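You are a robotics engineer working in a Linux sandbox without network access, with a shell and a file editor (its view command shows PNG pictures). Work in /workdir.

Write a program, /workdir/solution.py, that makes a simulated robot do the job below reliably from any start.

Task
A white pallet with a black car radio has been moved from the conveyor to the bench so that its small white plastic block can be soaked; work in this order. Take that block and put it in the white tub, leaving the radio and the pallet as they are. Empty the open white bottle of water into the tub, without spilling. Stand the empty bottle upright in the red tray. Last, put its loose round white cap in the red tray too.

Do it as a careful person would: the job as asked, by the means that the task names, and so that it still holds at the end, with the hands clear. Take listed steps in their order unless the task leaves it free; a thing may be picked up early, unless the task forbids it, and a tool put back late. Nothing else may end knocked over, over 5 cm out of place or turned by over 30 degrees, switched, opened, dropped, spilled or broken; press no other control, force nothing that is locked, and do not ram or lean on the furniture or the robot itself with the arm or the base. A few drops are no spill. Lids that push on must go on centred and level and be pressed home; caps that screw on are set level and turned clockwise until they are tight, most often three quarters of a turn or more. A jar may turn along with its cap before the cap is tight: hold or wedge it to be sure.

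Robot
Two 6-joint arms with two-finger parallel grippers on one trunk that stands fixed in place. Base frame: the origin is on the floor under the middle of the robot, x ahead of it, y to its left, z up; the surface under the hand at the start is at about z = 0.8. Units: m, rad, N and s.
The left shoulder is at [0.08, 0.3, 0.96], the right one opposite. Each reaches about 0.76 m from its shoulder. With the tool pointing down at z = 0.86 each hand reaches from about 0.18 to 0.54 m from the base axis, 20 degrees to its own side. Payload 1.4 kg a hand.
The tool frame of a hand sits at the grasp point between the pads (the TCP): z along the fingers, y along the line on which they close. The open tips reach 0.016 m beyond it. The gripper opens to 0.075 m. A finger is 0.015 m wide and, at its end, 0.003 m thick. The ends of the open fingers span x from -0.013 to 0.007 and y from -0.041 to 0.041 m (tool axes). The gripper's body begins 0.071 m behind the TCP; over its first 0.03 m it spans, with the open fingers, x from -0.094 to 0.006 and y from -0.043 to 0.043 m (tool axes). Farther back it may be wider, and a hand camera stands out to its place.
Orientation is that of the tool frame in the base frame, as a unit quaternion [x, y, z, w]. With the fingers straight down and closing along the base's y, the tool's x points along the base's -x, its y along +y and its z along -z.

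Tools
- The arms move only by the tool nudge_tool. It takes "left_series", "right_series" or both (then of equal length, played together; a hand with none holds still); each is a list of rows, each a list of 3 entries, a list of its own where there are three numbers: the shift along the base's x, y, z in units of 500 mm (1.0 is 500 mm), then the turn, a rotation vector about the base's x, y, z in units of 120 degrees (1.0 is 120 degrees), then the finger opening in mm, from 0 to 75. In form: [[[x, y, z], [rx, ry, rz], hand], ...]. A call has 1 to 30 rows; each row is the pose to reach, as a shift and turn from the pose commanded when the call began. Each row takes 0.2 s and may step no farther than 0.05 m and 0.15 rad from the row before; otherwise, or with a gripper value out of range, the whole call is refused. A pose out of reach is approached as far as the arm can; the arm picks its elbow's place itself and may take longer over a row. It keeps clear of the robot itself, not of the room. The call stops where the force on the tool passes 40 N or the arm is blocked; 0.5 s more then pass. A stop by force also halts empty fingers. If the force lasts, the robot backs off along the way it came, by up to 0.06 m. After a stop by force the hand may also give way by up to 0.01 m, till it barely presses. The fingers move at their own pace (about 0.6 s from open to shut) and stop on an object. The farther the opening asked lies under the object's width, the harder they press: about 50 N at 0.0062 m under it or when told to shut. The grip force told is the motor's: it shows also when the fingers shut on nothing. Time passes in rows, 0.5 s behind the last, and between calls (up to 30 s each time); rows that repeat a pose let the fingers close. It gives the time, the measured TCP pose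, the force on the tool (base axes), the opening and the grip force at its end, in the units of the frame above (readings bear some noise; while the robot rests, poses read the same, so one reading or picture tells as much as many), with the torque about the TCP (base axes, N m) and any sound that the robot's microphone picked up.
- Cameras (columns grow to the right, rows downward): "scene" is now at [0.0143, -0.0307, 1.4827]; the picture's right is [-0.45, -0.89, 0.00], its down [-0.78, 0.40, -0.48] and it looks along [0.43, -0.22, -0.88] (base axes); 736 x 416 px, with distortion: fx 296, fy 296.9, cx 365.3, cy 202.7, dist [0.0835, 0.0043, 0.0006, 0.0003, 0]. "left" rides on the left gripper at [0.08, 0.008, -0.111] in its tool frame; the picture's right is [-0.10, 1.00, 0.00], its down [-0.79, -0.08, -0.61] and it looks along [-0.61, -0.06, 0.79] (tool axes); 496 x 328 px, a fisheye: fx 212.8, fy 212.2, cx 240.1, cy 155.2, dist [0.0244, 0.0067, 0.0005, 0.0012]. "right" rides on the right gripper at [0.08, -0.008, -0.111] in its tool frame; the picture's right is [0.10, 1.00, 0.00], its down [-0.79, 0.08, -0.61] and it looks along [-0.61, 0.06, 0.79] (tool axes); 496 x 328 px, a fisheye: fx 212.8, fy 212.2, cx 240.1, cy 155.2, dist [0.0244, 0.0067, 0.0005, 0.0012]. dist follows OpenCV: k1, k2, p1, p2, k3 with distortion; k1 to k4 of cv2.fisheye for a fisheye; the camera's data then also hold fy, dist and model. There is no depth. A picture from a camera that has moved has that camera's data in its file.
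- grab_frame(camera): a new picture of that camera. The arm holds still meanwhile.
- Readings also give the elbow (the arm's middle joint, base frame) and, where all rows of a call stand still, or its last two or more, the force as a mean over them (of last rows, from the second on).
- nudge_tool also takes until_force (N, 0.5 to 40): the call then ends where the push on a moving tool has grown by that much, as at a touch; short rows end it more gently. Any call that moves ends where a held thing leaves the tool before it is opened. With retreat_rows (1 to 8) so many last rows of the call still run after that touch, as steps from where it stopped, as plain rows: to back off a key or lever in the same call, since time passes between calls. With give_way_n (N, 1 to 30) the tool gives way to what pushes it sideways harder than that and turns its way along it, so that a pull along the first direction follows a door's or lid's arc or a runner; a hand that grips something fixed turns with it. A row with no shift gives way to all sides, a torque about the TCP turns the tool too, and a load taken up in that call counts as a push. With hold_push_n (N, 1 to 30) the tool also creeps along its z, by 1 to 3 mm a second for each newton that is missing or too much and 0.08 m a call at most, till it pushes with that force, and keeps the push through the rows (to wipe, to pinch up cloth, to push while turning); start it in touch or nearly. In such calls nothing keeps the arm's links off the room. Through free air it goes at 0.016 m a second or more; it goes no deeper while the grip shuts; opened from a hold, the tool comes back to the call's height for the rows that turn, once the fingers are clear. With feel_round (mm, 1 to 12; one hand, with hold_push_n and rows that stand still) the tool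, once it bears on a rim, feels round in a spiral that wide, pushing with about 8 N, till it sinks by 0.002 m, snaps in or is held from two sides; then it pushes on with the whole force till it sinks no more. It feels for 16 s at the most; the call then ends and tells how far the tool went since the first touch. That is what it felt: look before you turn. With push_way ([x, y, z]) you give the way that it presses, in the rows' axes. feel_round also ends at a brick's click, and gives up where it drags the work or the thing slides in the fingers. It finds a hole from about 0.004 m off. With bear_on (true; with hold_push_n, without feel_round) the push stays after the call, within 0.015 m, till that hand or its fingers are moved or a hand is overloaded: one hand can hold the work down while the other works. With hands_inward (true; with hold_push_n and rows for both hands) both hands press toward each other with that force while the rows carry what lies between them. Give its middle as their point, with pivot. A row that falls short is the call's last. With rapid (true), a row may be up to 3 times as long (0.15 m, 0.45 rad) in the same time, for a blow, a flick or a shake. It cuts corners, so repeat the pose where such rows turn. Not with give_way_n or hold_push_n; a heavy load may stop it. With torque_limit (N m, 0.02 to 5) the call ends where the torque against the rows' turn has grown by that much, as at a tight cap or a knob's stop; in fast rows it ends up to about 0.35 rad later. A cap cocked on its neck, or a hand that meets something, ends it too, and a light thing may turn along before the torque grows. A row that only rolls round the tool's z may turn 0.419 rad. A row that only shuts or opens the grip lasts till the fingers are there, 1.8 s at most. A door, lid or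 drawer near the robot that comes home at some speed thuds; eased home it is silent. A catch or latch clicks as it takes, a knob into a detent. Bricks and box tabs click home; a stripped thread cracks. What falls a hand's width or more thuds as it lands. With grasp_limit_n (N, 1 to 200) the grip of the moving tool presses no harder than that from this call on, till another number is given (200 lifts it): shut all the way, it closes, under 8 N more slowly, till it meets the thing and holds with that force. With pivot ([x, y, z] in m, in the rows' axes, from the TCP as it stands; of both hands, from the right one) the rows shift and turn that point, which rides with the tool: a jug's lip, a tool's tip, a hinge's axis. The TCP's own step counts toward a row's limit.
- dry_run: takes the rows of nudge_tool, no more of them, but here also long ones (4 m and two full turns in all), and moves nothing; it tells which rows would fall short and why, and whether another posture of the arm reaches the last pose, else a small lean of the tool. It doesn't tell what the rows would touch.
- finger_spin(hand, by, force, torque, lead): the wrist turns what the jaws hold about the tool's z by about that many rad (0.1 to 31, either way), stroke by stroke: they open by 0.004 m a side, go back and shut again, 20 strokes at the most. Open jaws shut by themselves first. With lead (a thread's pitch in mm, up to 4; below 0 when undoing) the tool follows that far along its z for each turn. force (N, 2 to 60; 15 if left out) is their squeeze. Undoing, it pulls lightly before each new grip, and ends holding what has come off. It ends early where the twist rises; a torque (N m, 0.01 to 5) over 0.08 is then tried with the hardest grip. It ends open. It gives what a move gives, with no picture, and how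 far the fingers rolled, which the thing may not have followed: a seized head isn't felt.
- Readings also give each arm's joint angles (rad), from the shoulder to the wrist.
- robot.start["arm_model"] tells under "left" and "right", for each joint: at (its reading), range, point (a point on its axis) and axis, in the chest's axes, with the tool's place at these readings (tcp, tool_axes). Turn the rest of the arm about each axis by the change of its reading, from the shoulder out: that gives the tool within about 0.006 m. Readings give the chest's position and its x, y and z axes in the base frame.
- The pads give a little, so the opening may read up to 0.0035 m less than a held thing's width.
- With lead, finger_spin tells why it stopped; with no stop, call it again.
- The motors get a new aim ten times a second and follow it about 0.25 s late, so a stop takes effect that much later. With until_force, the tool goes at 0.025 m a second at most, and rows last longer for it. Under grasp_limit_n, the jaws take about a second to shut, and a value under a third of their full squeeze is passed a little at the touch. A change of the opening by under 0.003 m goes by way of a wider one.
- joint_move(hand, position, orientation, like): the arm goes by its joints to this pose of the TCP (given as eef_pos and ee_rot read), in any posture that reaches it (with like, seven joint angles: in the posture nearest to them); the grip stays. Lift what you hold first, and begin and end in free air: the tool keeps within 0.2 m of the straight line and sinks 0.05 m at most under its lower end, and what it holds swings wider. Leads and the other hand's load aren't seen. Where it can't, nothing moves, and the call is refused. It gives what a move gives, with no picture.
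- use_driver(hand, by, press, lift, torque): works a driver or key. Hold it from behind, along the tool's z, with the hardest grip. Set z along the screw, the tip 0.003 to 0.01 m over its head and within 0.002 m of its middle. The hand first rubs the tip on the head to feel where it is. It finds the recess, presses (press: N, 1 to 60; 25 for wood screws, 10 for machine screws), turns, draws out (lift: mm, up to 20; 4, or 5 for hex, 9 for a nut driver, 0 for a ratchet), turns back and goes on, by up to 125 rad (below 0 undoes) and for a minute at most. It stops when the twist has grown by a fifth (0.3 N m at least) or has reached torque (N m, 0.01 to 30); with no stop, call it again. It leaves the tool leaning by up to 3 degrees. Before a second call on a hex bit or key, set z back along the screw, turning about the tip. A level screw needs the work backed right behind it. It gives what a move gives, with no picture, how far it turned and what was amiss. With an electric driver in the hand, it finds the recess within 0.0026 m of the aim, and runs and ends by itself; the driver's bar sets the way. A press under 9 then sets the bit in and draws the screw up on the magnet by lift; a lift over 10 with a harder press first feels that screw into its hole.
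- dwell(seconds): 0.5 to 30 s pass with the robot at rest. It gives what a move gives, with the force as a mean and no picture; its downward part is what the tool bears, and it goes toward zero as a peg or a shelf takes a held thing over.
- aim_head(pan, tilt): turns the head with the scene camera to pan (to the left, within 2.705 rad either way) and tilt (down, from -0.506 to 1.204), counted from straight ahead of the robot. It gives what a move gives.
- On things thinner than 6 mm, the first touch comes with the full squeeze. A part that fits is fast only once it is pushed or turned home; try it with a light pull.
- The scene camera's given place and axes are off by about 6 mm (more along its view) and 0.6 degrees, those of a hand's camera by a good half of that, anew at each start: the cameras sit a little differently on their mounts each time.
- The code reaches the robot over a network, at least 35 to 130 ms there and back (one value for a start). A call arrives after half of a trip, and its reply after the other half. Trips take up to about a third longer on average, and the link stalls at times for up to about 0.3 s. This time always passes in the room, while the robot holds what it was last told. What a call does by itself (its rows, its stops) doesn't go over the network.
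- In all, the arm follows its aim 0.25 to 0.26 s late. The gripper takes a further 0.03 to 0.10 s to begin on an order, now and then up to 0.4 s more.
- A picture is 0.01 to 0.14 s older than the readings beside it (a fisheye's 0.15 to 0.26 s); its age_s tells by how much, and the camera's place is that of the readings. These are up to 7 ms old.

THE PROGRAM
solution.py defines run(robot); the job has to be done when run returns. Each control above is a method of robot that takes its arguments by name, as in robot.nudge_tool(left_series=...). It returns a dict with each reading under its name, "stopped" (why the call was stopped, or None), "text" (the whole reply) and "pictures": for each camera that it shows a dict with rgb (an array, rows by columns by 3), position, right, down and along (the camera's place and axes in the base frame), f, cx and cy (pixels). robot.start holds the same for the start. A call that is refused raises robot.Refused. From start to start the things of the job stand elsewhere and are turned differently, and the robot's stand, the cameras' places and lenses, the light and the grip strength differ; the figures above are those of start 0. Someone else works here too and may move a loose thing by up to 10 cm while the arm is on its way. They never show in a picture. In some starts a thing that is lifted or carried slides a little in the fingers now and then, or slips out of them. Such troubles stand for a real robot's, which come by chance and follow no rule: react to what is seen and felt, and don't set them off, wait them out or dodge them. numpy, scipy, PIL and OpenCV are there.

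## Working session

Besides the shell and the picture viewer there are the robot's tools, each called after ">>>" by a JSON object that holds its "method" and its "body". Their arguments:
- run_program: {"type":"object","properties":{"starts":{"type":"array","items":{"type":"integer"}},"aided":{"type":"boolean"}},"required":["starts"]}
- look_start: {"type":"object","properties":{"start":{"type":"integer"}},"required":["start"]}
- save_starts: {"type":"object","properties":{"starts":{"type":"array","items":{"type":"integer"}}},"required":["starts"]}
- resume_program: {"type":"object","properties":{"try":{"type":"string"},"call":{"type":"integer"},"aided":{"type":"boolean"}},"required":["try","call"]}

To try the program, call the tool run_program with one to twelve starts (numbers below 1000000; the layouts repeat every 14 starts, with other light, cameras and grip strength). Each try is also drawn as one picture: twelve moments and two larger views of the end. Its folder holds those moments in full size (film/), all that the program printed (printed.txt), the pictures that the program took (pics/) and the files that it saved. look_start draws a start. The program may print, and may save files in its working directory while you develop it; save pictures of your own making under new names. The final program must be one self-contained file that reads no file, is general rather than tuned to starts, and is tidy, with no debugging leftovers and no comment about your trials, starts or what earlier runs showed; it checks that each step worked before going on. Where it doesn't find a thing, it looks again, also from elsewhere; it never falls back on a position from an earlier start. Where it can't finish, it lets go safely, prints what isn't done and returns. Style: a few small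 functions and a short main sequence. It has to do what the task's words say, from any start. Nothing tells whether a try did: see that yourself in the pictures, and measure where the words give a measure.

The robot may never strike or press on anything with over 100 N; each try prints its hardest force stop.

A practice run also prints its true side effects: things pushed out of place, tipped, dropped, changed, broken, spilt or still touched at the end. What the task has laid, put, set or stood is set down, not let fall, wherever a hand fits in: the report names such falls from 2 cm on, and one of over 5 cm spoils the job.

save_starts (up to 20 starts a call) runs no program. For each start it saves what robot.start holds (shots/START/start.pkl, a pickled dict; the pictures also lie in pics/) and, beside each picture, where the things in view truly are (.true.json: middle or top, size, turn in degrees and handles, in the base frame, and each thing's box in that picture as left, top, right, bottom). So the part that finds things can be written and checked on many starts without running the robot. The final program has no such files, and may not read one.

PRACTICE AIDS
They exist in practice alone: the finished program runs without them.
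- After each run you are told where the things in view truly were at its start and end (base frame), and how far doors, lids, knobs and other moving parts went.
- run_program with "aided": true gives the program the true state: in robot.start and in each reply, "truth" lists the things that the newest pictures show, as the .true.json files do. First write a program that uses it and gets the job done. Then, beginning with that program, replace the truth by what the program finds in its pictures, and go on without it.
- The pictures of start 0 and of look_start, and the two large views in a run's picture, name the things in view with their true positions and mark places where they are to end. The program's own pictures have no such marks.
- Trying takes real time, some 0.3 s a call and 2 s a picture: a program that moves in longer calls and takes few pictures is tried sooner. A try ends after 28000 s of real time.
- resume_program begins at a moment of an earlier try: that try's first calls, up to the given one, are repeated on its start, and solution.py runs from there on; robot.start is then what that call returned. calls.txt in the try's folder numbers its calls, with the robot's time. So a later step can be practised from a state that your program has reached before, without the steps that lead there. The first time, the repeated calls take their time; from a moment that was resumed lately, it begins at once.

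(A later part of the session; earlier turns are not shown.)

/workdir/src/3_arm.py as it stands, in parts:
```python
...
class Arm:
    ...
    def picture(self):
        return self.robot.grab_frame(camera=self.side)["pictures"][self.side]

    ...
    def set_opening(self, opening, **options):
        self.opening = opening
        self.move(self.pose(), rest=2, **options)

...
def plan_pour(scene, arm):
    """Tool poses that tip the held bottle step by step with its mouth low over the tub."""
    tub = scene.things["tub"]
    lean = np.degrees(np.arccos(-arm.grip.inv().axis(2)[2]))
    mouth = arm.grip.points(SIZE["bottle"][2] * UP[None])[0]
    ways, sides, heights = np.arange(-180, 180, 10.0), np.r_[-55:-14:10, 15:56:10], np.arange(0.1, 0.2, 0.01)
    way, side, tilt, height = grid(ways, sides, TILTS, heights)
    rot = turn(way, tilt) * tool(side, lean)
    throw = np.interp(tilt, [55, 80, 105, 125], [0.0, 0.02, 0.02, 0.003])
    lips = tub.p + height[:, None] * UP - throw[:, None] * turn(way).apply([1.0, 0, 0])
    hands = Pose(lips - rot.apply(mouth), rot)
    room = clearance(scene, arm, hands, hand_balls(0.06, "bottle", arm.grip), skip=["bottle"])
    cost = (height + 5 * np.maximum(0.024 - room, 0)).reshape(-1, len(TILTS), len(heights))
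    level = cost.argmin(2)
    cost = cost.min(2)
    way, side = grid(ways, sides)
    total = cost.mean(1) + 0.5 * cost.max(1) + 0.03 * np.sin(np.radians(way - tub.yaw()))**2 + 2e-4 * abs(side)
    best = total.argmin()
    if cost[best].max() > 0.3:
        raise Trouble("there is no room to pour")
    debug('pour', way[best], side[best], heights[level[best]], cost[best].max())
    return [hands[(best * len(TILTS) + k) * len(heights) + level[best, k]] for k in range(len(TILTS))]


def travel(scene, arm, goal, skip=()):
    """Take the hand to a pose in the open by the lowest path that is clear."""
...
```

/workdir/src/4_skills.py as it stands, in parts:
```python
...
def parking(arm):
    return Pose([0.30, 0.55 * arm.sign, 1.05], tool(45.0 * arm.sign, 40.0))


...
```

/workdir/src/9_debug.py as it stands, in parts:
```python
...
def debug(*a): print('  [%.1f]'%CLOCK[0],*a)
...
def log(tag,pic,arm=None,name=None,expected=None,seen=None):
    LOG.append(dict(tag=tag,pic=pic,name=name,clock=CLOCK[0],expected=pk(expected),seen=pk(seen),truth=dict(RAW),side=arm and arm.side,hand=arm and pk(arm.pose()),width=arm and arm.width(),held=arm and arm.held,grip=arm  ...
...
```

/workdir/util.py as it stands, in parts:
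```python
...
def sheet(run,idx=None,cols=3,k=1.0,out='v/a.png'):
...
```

```bash
cd /workdir && cat src/4_skills.py src/9_debug.py util.py; cat testplan.py
```

```text
# ---------------------------------------------------------------- skills

def parking(arm):
    return Pose([0.30, 0.55 * arm.sign, 1.05], tool(45.0 * arm.sign, 40.0))


def aim(arm, name, expected, goal, offsets):
    """Close in on a goal by the offsets, each time moving the goal with the thing as the hand's camera sees it."""
    for offset in offsets:
        arm.move(goal.shifted(offset), step=0.02)
        seen = sight(arm, name, expected)
        goal, expected = seen * expected.inv() * goal, seen
    return goal, expected


def take(scene, arm, name, goal):
    back = -goal.axis(2) if name == "bottle" else (UP - goal.axis(2)) / np.linalg.norm(UP - goal.axis(2))
    offsets = [0.1 * back + 0.05 * UP, 0.065 * back, 0.03 * back] if name == "bottle" else [0.08 * back, 0.03 * back]
    arm.opening = 60 if name == "cap" else 75
    travel(scene, arm, goal.shifted(offsets[0]))
    goal, seen = aim(arm, name, scene.things[name], goal, offsets)
    arm.move(goal, step=0.01)
    debug('grasp err', (arm.pose().p - goal.p) * 1000)
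    arm.settle(goal, tries=1)
    arm.set_opening(0, grasp_limit_n=40)
    debug('closed err', (arm.pose().p - goal.p) * 1000, arm.width())
    arm.held, arm.grip = name, arm.pose().inv() * seen
    arm.grip.p[1] = 0.0
    arm.check_hold()
    arm.move(arm.pose().shifted((0.09 if name == "bottle" else 0.05) * UP), step=0.015)
    arm.grip = sight_held(arm)


def let_go(arm, opening, retreat):
    arm.held = None
    arm.set_opening(opening)
    log('released', arm.picture(), arm)
    arm.move(arm.pose().shifted(retreat), step=0.015)
    log('retreated', arm.picture(), arm)


def transfer(scene, arms, name, box):
    """Set a flat thing down in a box, with the hand that has most room for it."""
    options = []
    for arm in arms:
        grasp, merit = plan_grasp(scene, arm, name)
        release = plan_release(scene, arm, name, grasp.inv() * scene.things[name], box)
        options.append((min(merit, release[1] + 0.01), arm, grasp))
    merit, arm, grasp = max(options, key=lambda option: option[0])
    debug('transfer', name, arm.side, merit)
    take(scene, arm, name, grasp)
    goal = plan_release(scene, arm, name, arm.grip, box)[0]
    travel(scene, arm, goal.shifted(0.075 * UP))
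    goal = aim(arm, box, scene.things[box], goal, [0.075 * UP])[0]
    arm.move(goal, step=0.012)
    arm.settle(goal, tries=1)
    debug('release err', (arm.pose().p - goal.p) * 1000, 'foot', (arm.pose() * arm.grip).p)
    sight_held(arm)
    let_go(arm, round(SIZE[name][0] * 1000) + 9, 0.08 * UP)


def pour(scene, arm):
    poses = plan_pour(scene, arm)
    travel(scene, arm, poses[0])
    arm.settle(poses[0])
    sight(arm, "tub", scene.things["tub"])
    log('pourscene', arm.robot.grab_frame(camera="scene")["pictures"]["scene"], arm)
    for k, pose in enumerate(poses[1:]):
        arm.move(pose, step=0.01, angle=0.025)
        if k in (3, 8):
            log('pouring', arm.picture(), arm, 'bottle', arm.pose() * arm.grip)
    arm.robot.dwell(seconds=3)
    arm.move(*poses[-2::-1], angle=0.08)


def stand(scene, arm):
    arm.grip = sight_held(arm)
    goal = plan_stand(scene, arm)
    travel(scene, arm, goal.shifted(0.08 * UP))
    arm.settle(goal.shifted(0.08 * UP))
    sight(arm, "tray", scene.things["tray"])
    log('standscene', arm.robot.grab_frame(camera="scene")["pictures"]["scene"], arm)
    arm.move(goal, step=0.012)
    arm.settle(goal.shifted(-0.002 * UP), tries=1)
    sight_held(arm)
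    let_go(arm, 75, -0.07 * goal.axis(2) + 0.03 * UP)


def run(robot):
    arms = left, right = Arm(robot, "left"), Arm(robot, "right")
    for arm in arms:
        arm.move(Pose(arm.pose().p + 0.1 * UP, tool(0.0, 15.0)), parking(arm))

    def job(scene):
        take(scene, right, "bottle", plan_grasp(scene, right, "bottle")[0])
        pour(scene, right)
        stand(scene, right)

    for step in (lambda s: transfer(s, arms, "block", "tub"), job, lambda s: transfer(s, arms, "cap", "tray")):
        for attempt in range(3):
            scene = survey(robot)
            try:
                step(scene)
                break
            except Trouble as trouble:
                debug("TROUBLE", trouble)
            finally:
                for arm in arms:
                    if np.linalg.norm(arm.pose().p - parking(arm).p) > 0.03:
                        travel(scene, arm, parking(arm))
    survey(robot)


import pickle
np.set_printoptions(precision=3,suppress=True,linewidth=200)
LOG=[]; TRUTH={}; RAW={}; CLOCK=[0]
NAMES={'small white edge block':'block','sponge tub':'tub','rinse water bottle':'bottle','lid':'cap','reject tray':'tray'}
def debug(*a): print('  [%.1f]'%CLOCK[0],*a)
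def pk(p): return None if p is None else (p.p,p.rot.as_quat())
def log(tag,pic,arm=None,name=None,expected=None,seen=None):
    LOG.append(dict(tag=tag,pic=pic,name=name,clock=CLOCK[0],expected=pk(expected),seen=pk(seen),truth=dict(RAW),side=arm and arm.side,hand=arm and pk(arm.pose()),width=arm and arm.width(),held=arm and arm.held,grip=arm and pk(arm.grip)))
class Spy:
    def __init__(s,robot): s.robot=robot; s.start=robot.start; s.Refused=robot.Refused; s.note(robot.start)
    def note(s,r):
        CLOCK[0]=r.get('clock',CLOCK[0])
        for t in r.get('truth',[]):
            if t['name'] in NAMES and 'centre' in t:
                n=NAMES[t['name']]; old=RAW.get(n); RAW[n]=t
                if old and np.linalg.norm(np.subtract(old['centre'],t['centre']))>.004 and t['foot_top_z'][0]<.81 and old['foot_top_z'][0]<.81: debug('TRUTH',n,old['centre'],'->',t['centre'],t['tilt'])
                TRUTH[n]=Pose([*t['centre'][:2],t['foot_top_z'][0]],turn(t['yaw']+(90 if n=='tray' else 0)))
    def __getattr__(s,k):
        def call(**kw):
            r=getattr(s.robot,k)(**kw); s.note(r)
            extra=[l for l in r['text'].split('\n') if not l.startswith(('clock','left_','right_','chest','head','taken','left joints','right joints'))]
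            if extra and k!='dry_run': debug(k,extra)
            return r
        return call
_run=run
def run(robot):
    try: _run(Spy(robot))
    finally: pickle.dump(LOG,open('log.pkl','wb'))
import pickle,json,cv2,numpy as np
def start(s): return pickle.load(open(f'/workdir/shots/{s}/start.pkl','rb'))
def truth(s):
    seen={}
    for c in ['scene','left','right']:
        for t in json.load(open(f'/workdir/shots/{s}/pics/000_{c}.true.json'))['things']:
            if 'centre' in t: seen.setdefault(t['name'],t)
    return seen
def loadpic(path):
    c=json.load(open(path.replace('.png','.json')))
    c={k:(np.array(v) if isinstance(v,list) else v) for k,v in c.items()}
    c['rgb']=cv2.imread(path)[:,:,::-1].copy()
    return c
def project(cam,P):
    P=np.asarray(P,float); d=P-cam['position']
    x,y,z=d@cam['right'],d@cam['down'],d@cam['along']
    k=cam['dist']
    if cam['model']=='fisheye':
        r=np.hypot(x,y)+1e-12; t=np.arctan2(r,z)
        td=t*(1+k[0]*t**2+k[1]*t**4+k[2]*t**6+k[3]*t**8)
        u,v=x/r*td,y/r*td
    else:
        a,b=x/z,y/z; r2=a*a+b*b; g=1+k[0]*r2+k[1]*r2**2+k[4]*r2**3
        u=a*g+2*k[2]*a*b+k[3]*(r2+2*a*a); v=b*g+k[2]*(r2+2*b*b)+2*k[3]*a*b
    return np.stack([cam['f']*u+cam['cx'],cam['fy']*v+cam['cy']],-1)
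def ortho(cam,z=0.8,x=(0.25,0.85),y=(-0.5,0.45),res=0.001):
    X,Y=np.meshgrid(np.arange(x[1],x[0],-res),np.arange(y[1],y[0],-res),indexing='ij')
    uv=project(cam,np.stack([X,Y,np.full_like(X,z)],-1)).astype(np.float32)
    return cv2.remap(cam['rgb'],uv[...,0],uv[...,1],cv2.INTER_CUBIC)
def wire(t):
    c=np.array(t['centre']); s=np.array(t['size']); a=np.radians(t['yaw'])
    R=np.array([[np.cos(a),-np.sin(a),0],[np.sin(a),np.cos(a),0],[0,0,1]])
    if t['name'] in('lid','rinse water bottle'):
        u=np.linspace(0,2*np.pi,40)
        ring=lambda r,z:np.c_[r*np.cos(u),r*np.sin(u),0*u+z]+c
        if t['name']=='lid': return [ring(s[0]/2,-s[2]/2),ring(s[0]/2,s[2]/2)]
        return [ring(s[0]/2,-s[2]/2),ring(s[0]/2,-s[2]/2+.11),ring(.013,s[2]/2)]
    q=np.array([[1,1],[1,-1],[-1,-1],[-1,1],[1,1]])*s[:2]/2
    q=np.vstack([np.linspace(q[i],q[i+1],8) for i in range(4)])
    return [np.c_[q,np.full(len(q),z)]@R.T+c for z in(-s[2]/2,s[2]/2)]
def overlay(cam,things,k=2):
    im=cv2.resize(cam['rgb'][:,:,::-1],None,fx=k,fy=k,interpolation=cv2.INTER_CUBIC)
    for t in things:
        if 'size' not in t or 'centre' not in t: continue
        for w in wire(t):
            cv2.polylines(im,[np.int32(((project(cam,w)+.5)*k-.5)*16)],False,(0,255,255),1,cv2.LINE_AA,4)
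    return im
def sheet(run,idx=None,cols=3,k=1.0,out='v/a.png'):
    L=pickle.load(open(f'/workdir/runs/{run}/log.pkl','rb'))
    if idx is None:
        print([(i,l['tag'],l['name'],round(l['clock'])) for i,l in enumerate(L)]); return L
    H=[]
    for i in idx:
        l=L[i]; im=l['pic']['rgb'][:,:,::-1]
        if im.shape[1]>500: im=cv2.resize(im[110:274,244:492],(496,328),interpolation=cv2.INTER_CUBIC)
        im=cv2.resize(im,None,fx=k,fy=k,interpolation=cv2.INTER_CUBIC).copy()
        cv2.putText(im,f"{i} {l['tag']} {l['name']} {l['clock']:.0f}",(5,im.shape[0]-8),0,.55,(0,255,255),2); H.append(im)
    while len(H)%cols: H.append(H[0]*0)
    cv2.imwrite(out,np.vstack([np.hstack(H[i:i+cols]) for i in range(0,len(H),cols)]))
import sys,time; sys.path.insert(0,'/workdir')
from util import *
exec(open('src/1_head.py').read())
ROUND=('cap','bottle'); MAP=((0.15,0.95),(-0.6,0.6)); MAP_STEP=0.004
class Scene:
    def __init__(s,t,c): s.things,s.clutter=t,c
D=[]
def debug(*a): D.append(a)
exec(open('src/3_arm.py').read())
np.set_printoptions(precision=3,suppress=True,linewidth=200)
N={'small white edge block':'block','sponge tub':'tub','rinse water bottle':'bottle','lid':'cap','reject tray':'tray'}
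def scene(s):
    T=truth(s); th={n:Pose([*T[k]['centre'][:2],.8],turn(T[k]['yaw']+(90 if n=='tray' else 0))) for k,n in N.items()}
    X,Y=np.meshgrid(np.arange(*MAP[0],MAP_STEP),np.arange(*MAP[1],MAP_STEP),indexing='ij'); c=th['cap'].p
    box=lambda x,y,a,b:(abs(X-c[0]-x)<a/2)&(abs(Y-c[1]-y)<b/2)
    d=lambda m:ndimage.distance_transform_edt(~m)*MAP_STEP
    return Scene(th,[(.15,d(box(.145,.14,.04,.25)|box(.225,.14,.2,.18))),(.06,d(box(.217,-.37,.07,.22)|box(.32,-.42,.1,.22)))])
class R: start=None
def desc(h): return 'head %.0f lean %.0f'%(h.yaw()+180,np.degrees(np.arccos(-h.axis(2)[2])))
if __name__=='__main__':
  for s in range(14):
    S=scene(s); L,Rr=Arm(R,'left'),Arm(R,'right'); t0=time.time()
    h,m=plan_grasp(S,L,'block'); h2,m2=plan_release(S,L,'block',h.inv()*S.things['block'],'tub')
    print(s,'block',desc(h),'%.3f'%m,'->',desc(h2),h2.p[2].round(3),'%.3f'%m2,end=' | ')
    h,m=plan_grasp(S,Rr,'bottle'); Rr.grip=h.inv()*S.things['bottle']; print('bottle',desc(h),'%.3f'%m,end=' ')
    h=plan_stand(S,Rr); print('->',desc(h),end=' | ')
    S2=Scene({**S.things,'bottle':h*Rr.grip},S.clutter)
    h,m=plan_grasp(S2,Rr,'cap'); h2,m2=plan_release(S2,Rr,'cap',h.inv()*S.things['cap'],'tray')
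    print('cap',desc(h),'%.3f'%m,'->',desc(h2),h2.p[2].round(3),'%.3f'%m2)
    print('      ',*D[0],'|',*D[-1]); D.clear()
  print(time.time()-t0)
```

```bash
cd /workdir && python3 -c "
from util import *
L=sheet('006_start1')
print({k:(v if k!='rgb' else v.shape) for k,v in L[0]['pic'].items()})
print({k:(v if k!='rgb' else v.shape) for k,v in L[1]['pic'].items()})
print(L[0]['truth'])
cv2.imwrite('v/a.png',cv2.resize(L[0]['pic']['rgb'][:,:,::-1],None,fx=2,fy=2,interpolation=cv2.INTER_CUBIC))
"; ls runs
```

```text
[(0, 'survey', None, 8), (1, 'sight', 'block', 13), (2, 'sight', 'block', 14), (3, 'held', 'block', 19), (4, 'sight', 'tub', 23), (5, 'held', 'block', 25), (6, 'released', None, 27), (7, 'retreated', None, 29), (8, 'survey', None, 36), (9, 'sight', 'bottle', 41), (10, 'sight', 'bottle', 42), (11, 'sight', 'bottle', 43), (12, 'survey', None, 54), (13, 'sight', 'bottle', 60), (14, 'sight', 'bottle', 61), (15, 'sight', 'bottle', 62), (16, 'held', 'bottle', 67), (17, 'sight', 'tub', 72), (18, 'pourscene', None, 72), (19, 'pouring', 'bottle', 80), (20, 'pouring', 'bottle', 89), (21, 'held', 'bottle', 97), (22, 'sight', 'tray', 103), (23, 'standscene', None, 103), (24, 'held', 'bottle', 105), (25, 'released', None, 107), (26, 'retreated', None, 108), (27, 'survey', None, 114), (28, 'sight', 'cap', 122), (29, 'sight', 'cap', 123), (30, 'held', 'cap', 128), (31, 'sight', 'tray', 132), (32, 'held', 'cap', 134), (33, 'released', None, 136), (34, 'retreated', None, 138), (35, 'survey', None, 142)]
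{'position': array([0.0301, 0.    , 1.4916]), 'right': array([ 8.e-04, -1.e+00,  0.e+00]), 'down': array([-8.132e-01, -6.000e-04, -5.820e-01]), 'along': array([ 5.820e-01,  4.000e-04, -8.132e-01]), 'f': 294.2, 'cx': 365.3, 'cy': 202.7, 'fy': 295.1, 'dist': array([0.0835, 0.0043, 0.0006, 0.0003, 0.    ]), 'model': 'radial', 'age_s': 0.034, 'rgb': (416, 736, 3)}
{'position': array([0.2554, 0.2003, 0.9285]), 'right': array([0.0751, 0.9956, 0.0568]), 'down': array([ 0.2095, -0.0715,  0.9752]), 'along': array([ 0.9749, -0.0613, -0.214 ]), 'f': 212.8, 'cx': 240.1, 'cy': 155.2, 'fy': 212.2, 'dist': array([0.0244, 0.0067, 0.0005, 0.0012]), 'model': 'fisheye', 'age_s': 0.164, 'rgb': (328, 496, 3)}
{'block': {'name': 'small white edge block', 'centre': [0.422, 0.192, 0.809], 'size': [0.05, 0.026, 0.018], 'yaw': -90.0, 'tilt': 0, 'foot_top_z': [0.8, 0.818]}, 'tub': {'name': 'sponge tub', 'centre': [0.522, -0.037, 0.82], 'size': [0.13, 0.09, 0.04], 'yaw': -18.0, 'tilt': 0, 'foot_top_z': [0.8, 0.84]}, 'bottle': {'name': 'rinse water bottle', 'centre': [0.509, -0.167, 0.874], 'size': [0.06, 0.06, 0.148], 'yaw': -178.0, 'tilt': 0, 'foot_top_z': [0.8, 0.948]}, 'cap': {'name': 'lid', 'centre': [0.35, 0.06, 0.808], 'size': [0.03, 0.03, 0.016], 'yaw': -90.0, 'tilt': 0, 'foot_top_z': [0.8, 0.816]}, 'tray': {'name': 'reject tray', 'centre': [0.368, -0.231, 0.827], 'size': [0.11, 0.16, 0.055], 'yaw': -93.0, 'tilt': 0, 'foot_top_z': [0.8, 0.855]}}
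002_start0
003_start13
004_start2
005_start2
006_start0
006_start1
006_start2
```

View /workdir/v/a.png

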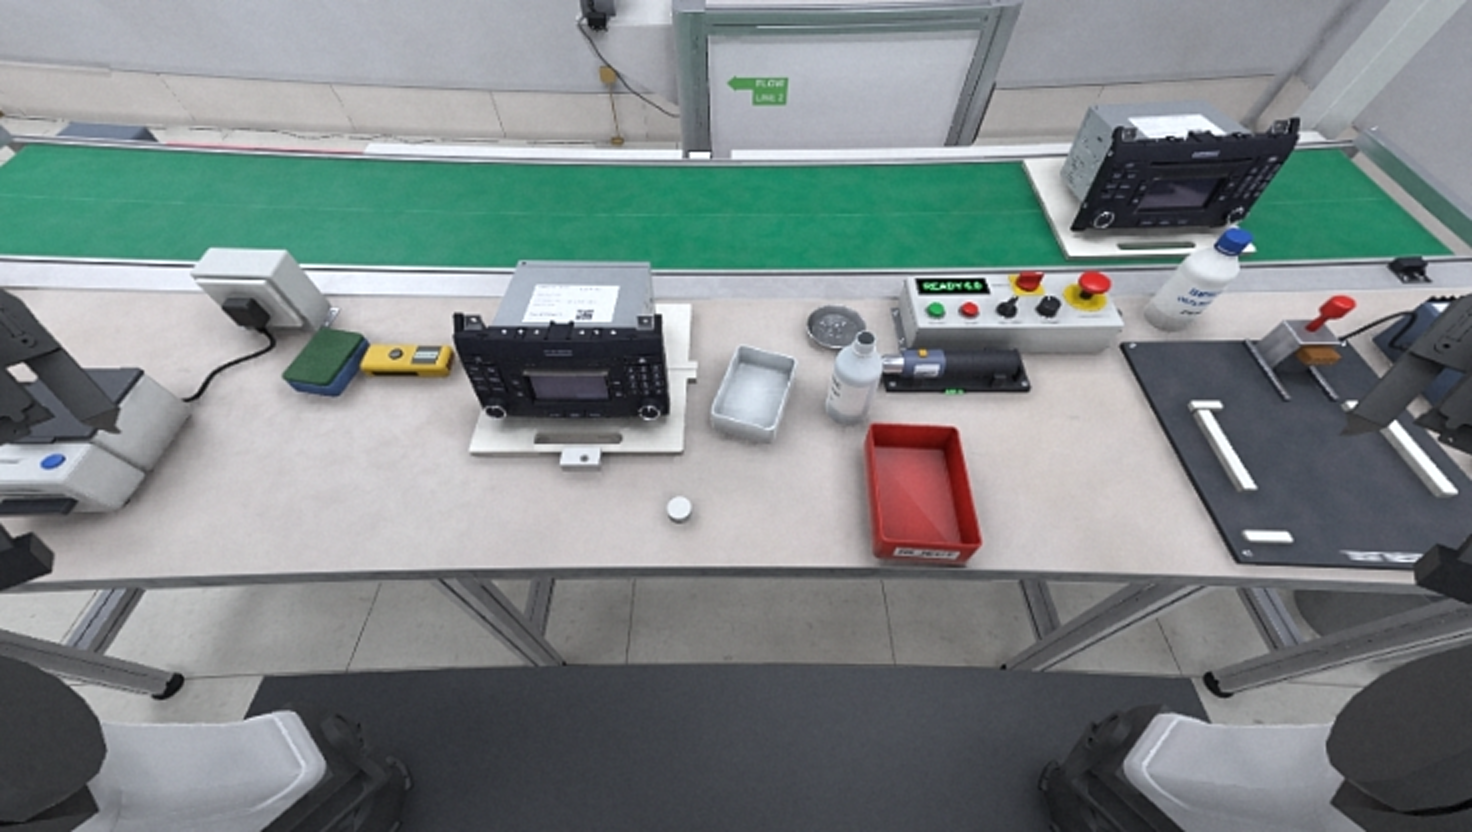

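```bash
cd /workdir && ls -la --time-style=full-iso runs/*/printed.txt runs/*/log.pkl; wc -l runs/006*/calls.txt; cat runs/006_start1/printed.txt | cut -c1-220 | head -80; python3 -c "
from util import *
sheet('006_start1',[1,2,3,4,5,9,11,16,17,22,28,29],3)"
```

```text
-rw-r--r-- 1 agent agent     9791 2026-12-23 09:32:29.215844232 +0000 runs/002_start0/printed.txt
-rw-r--r-- 1 agent agent  7038327 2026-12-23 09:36:19.179853932 +0000 runs/003_start13/log.pkl
-rw-r--r-- 1 agent agent     1872 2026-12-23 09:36:17.109554782 +0000 runs/003_start13/printed.txt
-rw-r--r-- 1 agent agent 19373606 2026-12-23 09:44:16.295874056 +0000 runs/004_start2/log.pkl
-rw-r--r-- 1 agent agent     5685 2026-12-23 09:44:11.410155718 +0000 runs/004_start2/printed.txt
-rw-r--r-- 1 agent agent 11634052 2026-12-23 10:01:08.507916749 +0000 runs/005_start2/log.pkl
-rw-r--r-- 1 agent agent     4817 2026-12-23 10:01:05.258514658 +0000 runs/005_start2/printed.txt
-rw-r--r-- 1 agent agent  5697152 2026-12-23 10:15:39.662770565 +0000 runs/006_start0/log.pkl
-rw-r--r-- 1 agent agent     2137 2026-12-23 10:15:39.665018282 +0000 runs/006_start0/printed.txt
-rw-r--r-- 1 agent agent 20638007 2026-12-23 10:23:40.206176892 +0000 runs/006_start1/log.pkl
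-rw-r--r-- 1 agent agent     2102 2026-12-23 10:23:16.350175886 +0000 runs/006_start1/printed.txt
-rw-r--r-- 1 agent agent 18249226 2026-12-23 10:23:46.454177156 +0000 runs/006_start2/log.pkl
-rw-r--r-- 1 agent agent     1630 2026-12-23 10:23:12.334175717 +0000 runs/006_start2/printed.txt
  32 runs/006_start0/calls.txt
 102 runs/006_start1/calls.txt
  93 runs/006_start2/calls.txt
 227 total
  [7.7] transfer block left 0.018274166485436602
  [7.7] travel 0.03 [0.348 0.351 0.964]
  [15.3] grasp err [-0.092  1.1   -0.086]
  [17.3] closed err [0.408 0.8   0.114] 0.0499
  [18.6] travel -1.0143460834639033 [0.353 0.069 0.91 ]
  [22.2] nudge_tool ["left hand out of reach, approached as far as the arm can: row 14 (row 14: the arm can't take that pose from this posture; short by 0.007 m and 0.017 rad)"]
  [25.4] release err [1.112 0.337 4.303] foot [ 0.536 -0.044  0.817]
  [26.9] TRUTH block [0.534, -0.043, 0.823] -> [0.537, -0.043, 0.813] 0
  [28.8] nudge_tool ["left hand out of reach, approached as far as the arm can: row 6 (row 6: the arm can't take that pose from this posture; short by 0.008 m and 0.0 rad)"]
  [28.8] travel 0.012009918629073156 [0.291 0.263 0.983]
  [35.8] travel 0.03 [ 0.366 -0.323  1.008]
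  [44.8] grasp err [0.7 0.9 0.5]
  [46.5] closed err [4.4 2.  3.6] 0.058
  [48.8] TRUTH bottle [0.511, -0.164, 0.874] -> [0.495, -0.173, 0.874] 0
  [48.8] nudge_tool ['stopped in row 6 (right hand): the held thing left the tool; the commanded pose is now the measured one']
  [48.8] TROUBLE the bottle is not in the fingers
  [48.8] travel 0.024753684071338926 [ 0.397 -0.376  1.06 ]
  [54.4] travel 0.03 [ 0.36  -0.327  1.013]
  [63.8] grasp err [0.1 1.5 1.5]
  [65.5] closed err [3.2 2.2 3.1] 0.058
  [67.3] pour -40.0 35 [0.16 0.13 0.11 0.11 0.1  0.1  0.11 0.11 0.11 0.12] 0.15999999999999998
  [67.3] travel 0.027485714546166863 [ 0.488 -0.081  0.97 ]
  [97.0] travel 0.03 [ 0.409 -0.126  1.   ]
  [106.6] TRUTH bottle [0.338, -0.237, 0.881] -> [0.341, -0.239, 0.878] 0
  [108.5] travel 0.03 [ 0.298 -0.425  1.002]
  [114.5] transfer cap right 0.017008649352165145
  [114.5] travel 0.03 [ 0.256 -0.226  0.97 ]
  [124.4] grasp err [-0.313  2.1    1.072]
  [126.6] closed err [-0.213  3.2    0.472] 0.0288
  [128.0] travel 0.013458293287045547 [ 0.371 -0.092  0.895]
  [134.2] release err [-0.799 -1.299  0.084] foot [ 0.392 -0.226  0.811]
  [135.7] TRUTH cap [0.398, -0.225, 0.823] -> [0.389, -0.227, 0.812] 0
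  [137.5] travel 0.015423308657445688 [ 0.341 -0.406  1.001]
```

View /workdir/v/a.png

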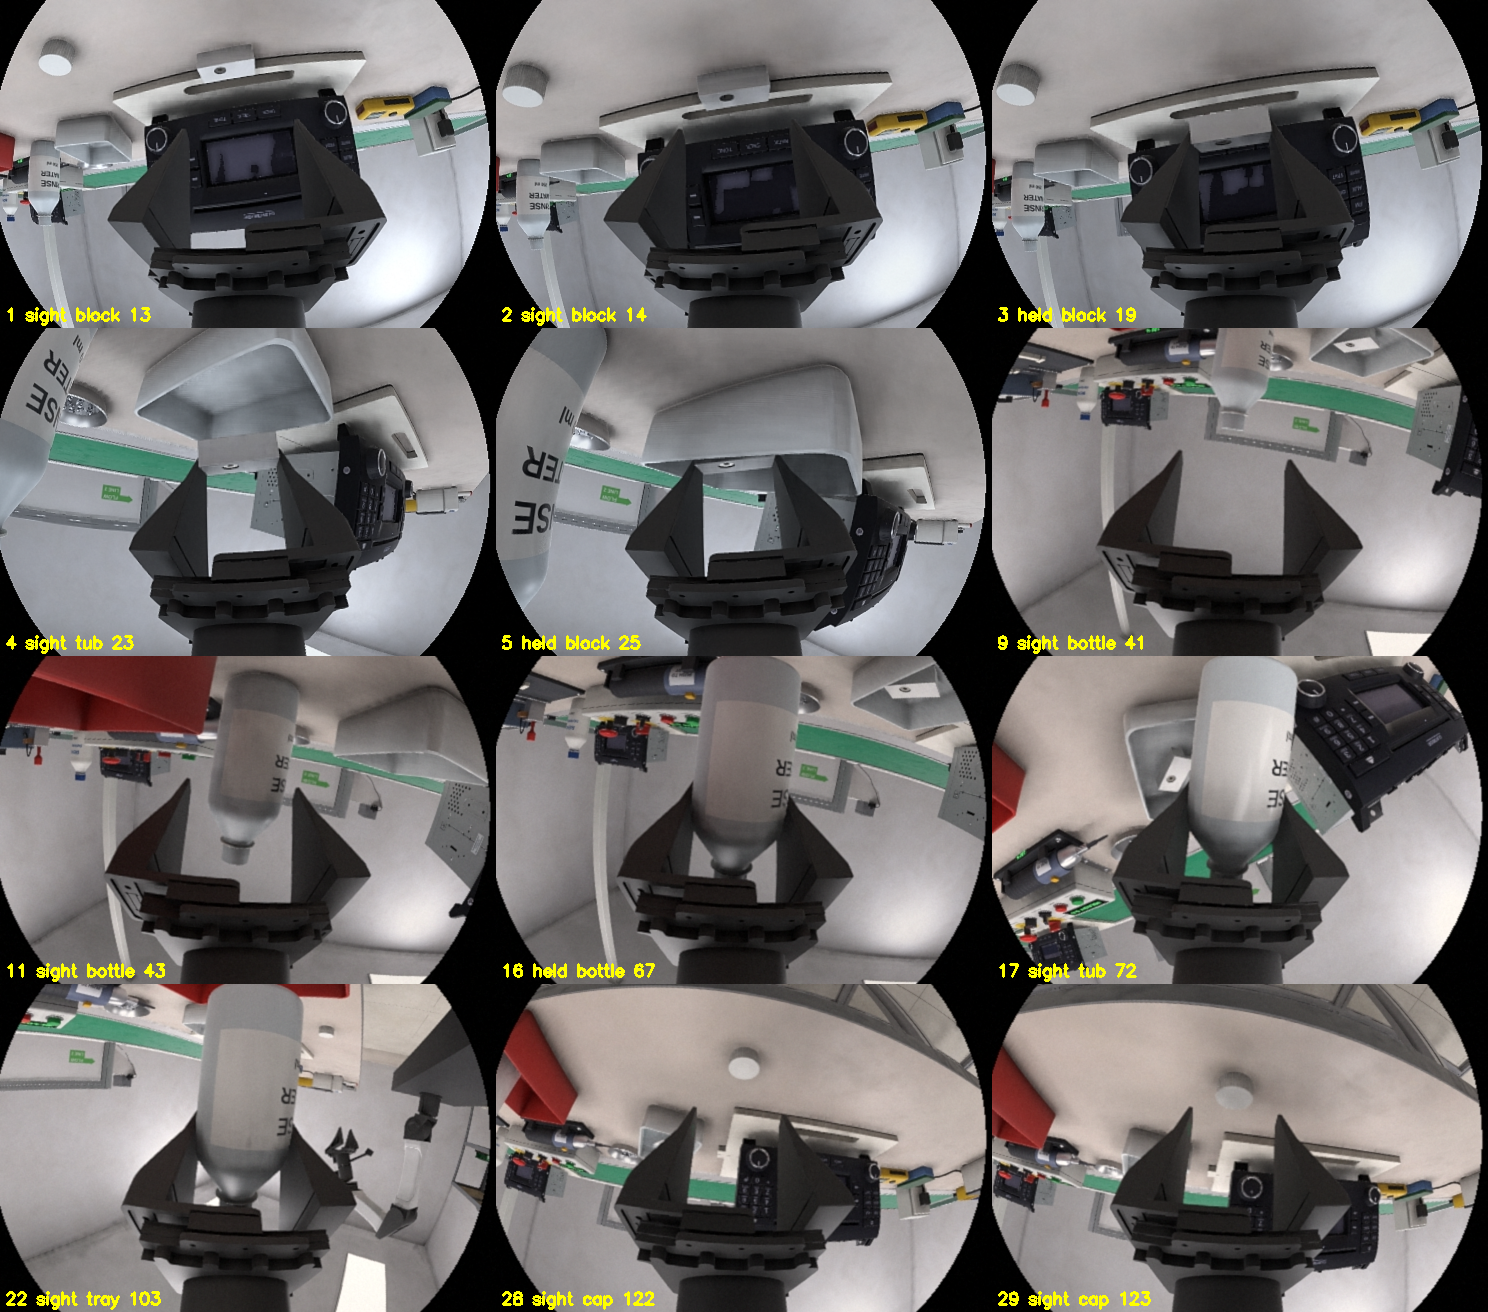

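```bash
cd /workdir && python3 - <<'E'
import re
s=open('src/9_debug.py').read()
s=s.replace("def debug(*a): print('  [%.1f]'%CLOCK[0],*a)","DBG=open('debug.txt','w')\ndef debug(*a): print('  [%.1f]'%CLOCK[0],*a,file=DBG,flush=True)")
open('src/9_debug.py','w').write(s)
s=open('src/4_skills.py').read()
s=s.replace("""    arm.set_opening(0, grasp_limit_n=40)
""","""    log('final', arm.picture(), arm, name, seen)
    arm.set_opening(0, grasp_limit_n=40)
""")
s=s.replace("""    poses = plan_pour(scene, arm)
""","""    poses = plan_pour(scene, arm)
    log('liftscene', arm.robot.grab_frame(camera="scene")["pictures"]["scene"], arm)
""")
s=s.replace("""                        travel(scene, arm, parking(arm))
""","""                        try:
                            arm.opening = 75
                            travel(scene, arm, parking(arm))
                        except Trouble as trouble:
                            debug("TROUBLE parking", trouble)
                            travel(scene, arm, parking(arm))
""")
s=s.replace("""    def job(scene):""","""    for pan, tilt in ((0.45, 1.1), (-0.45, 0.85)):
        robot.aim_head(pan=pan, tilt=tilt)
        log('survey2', robot.grab_frame(camera="scene")["pictures"]["scene"])

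    def job(scene):""")
open('src/4_skills.py','w').write(s)
s=open('src/3_arm.py').read()
s=s.replace("""    cost = (height + 5 * np.maximum(0.024 - room, 0))""","""    cost = (height + 5 * np.maximum(0.029 - room, 0))""")
open('src/3_arm.py','w').write(s)
E
cat src/1_head.py src/2_stub.py src/3_arm.py src/4_skills.py src/9_debug.py > solution.py; python3 -m py_compile solution.py
```

```text
(no output)
```

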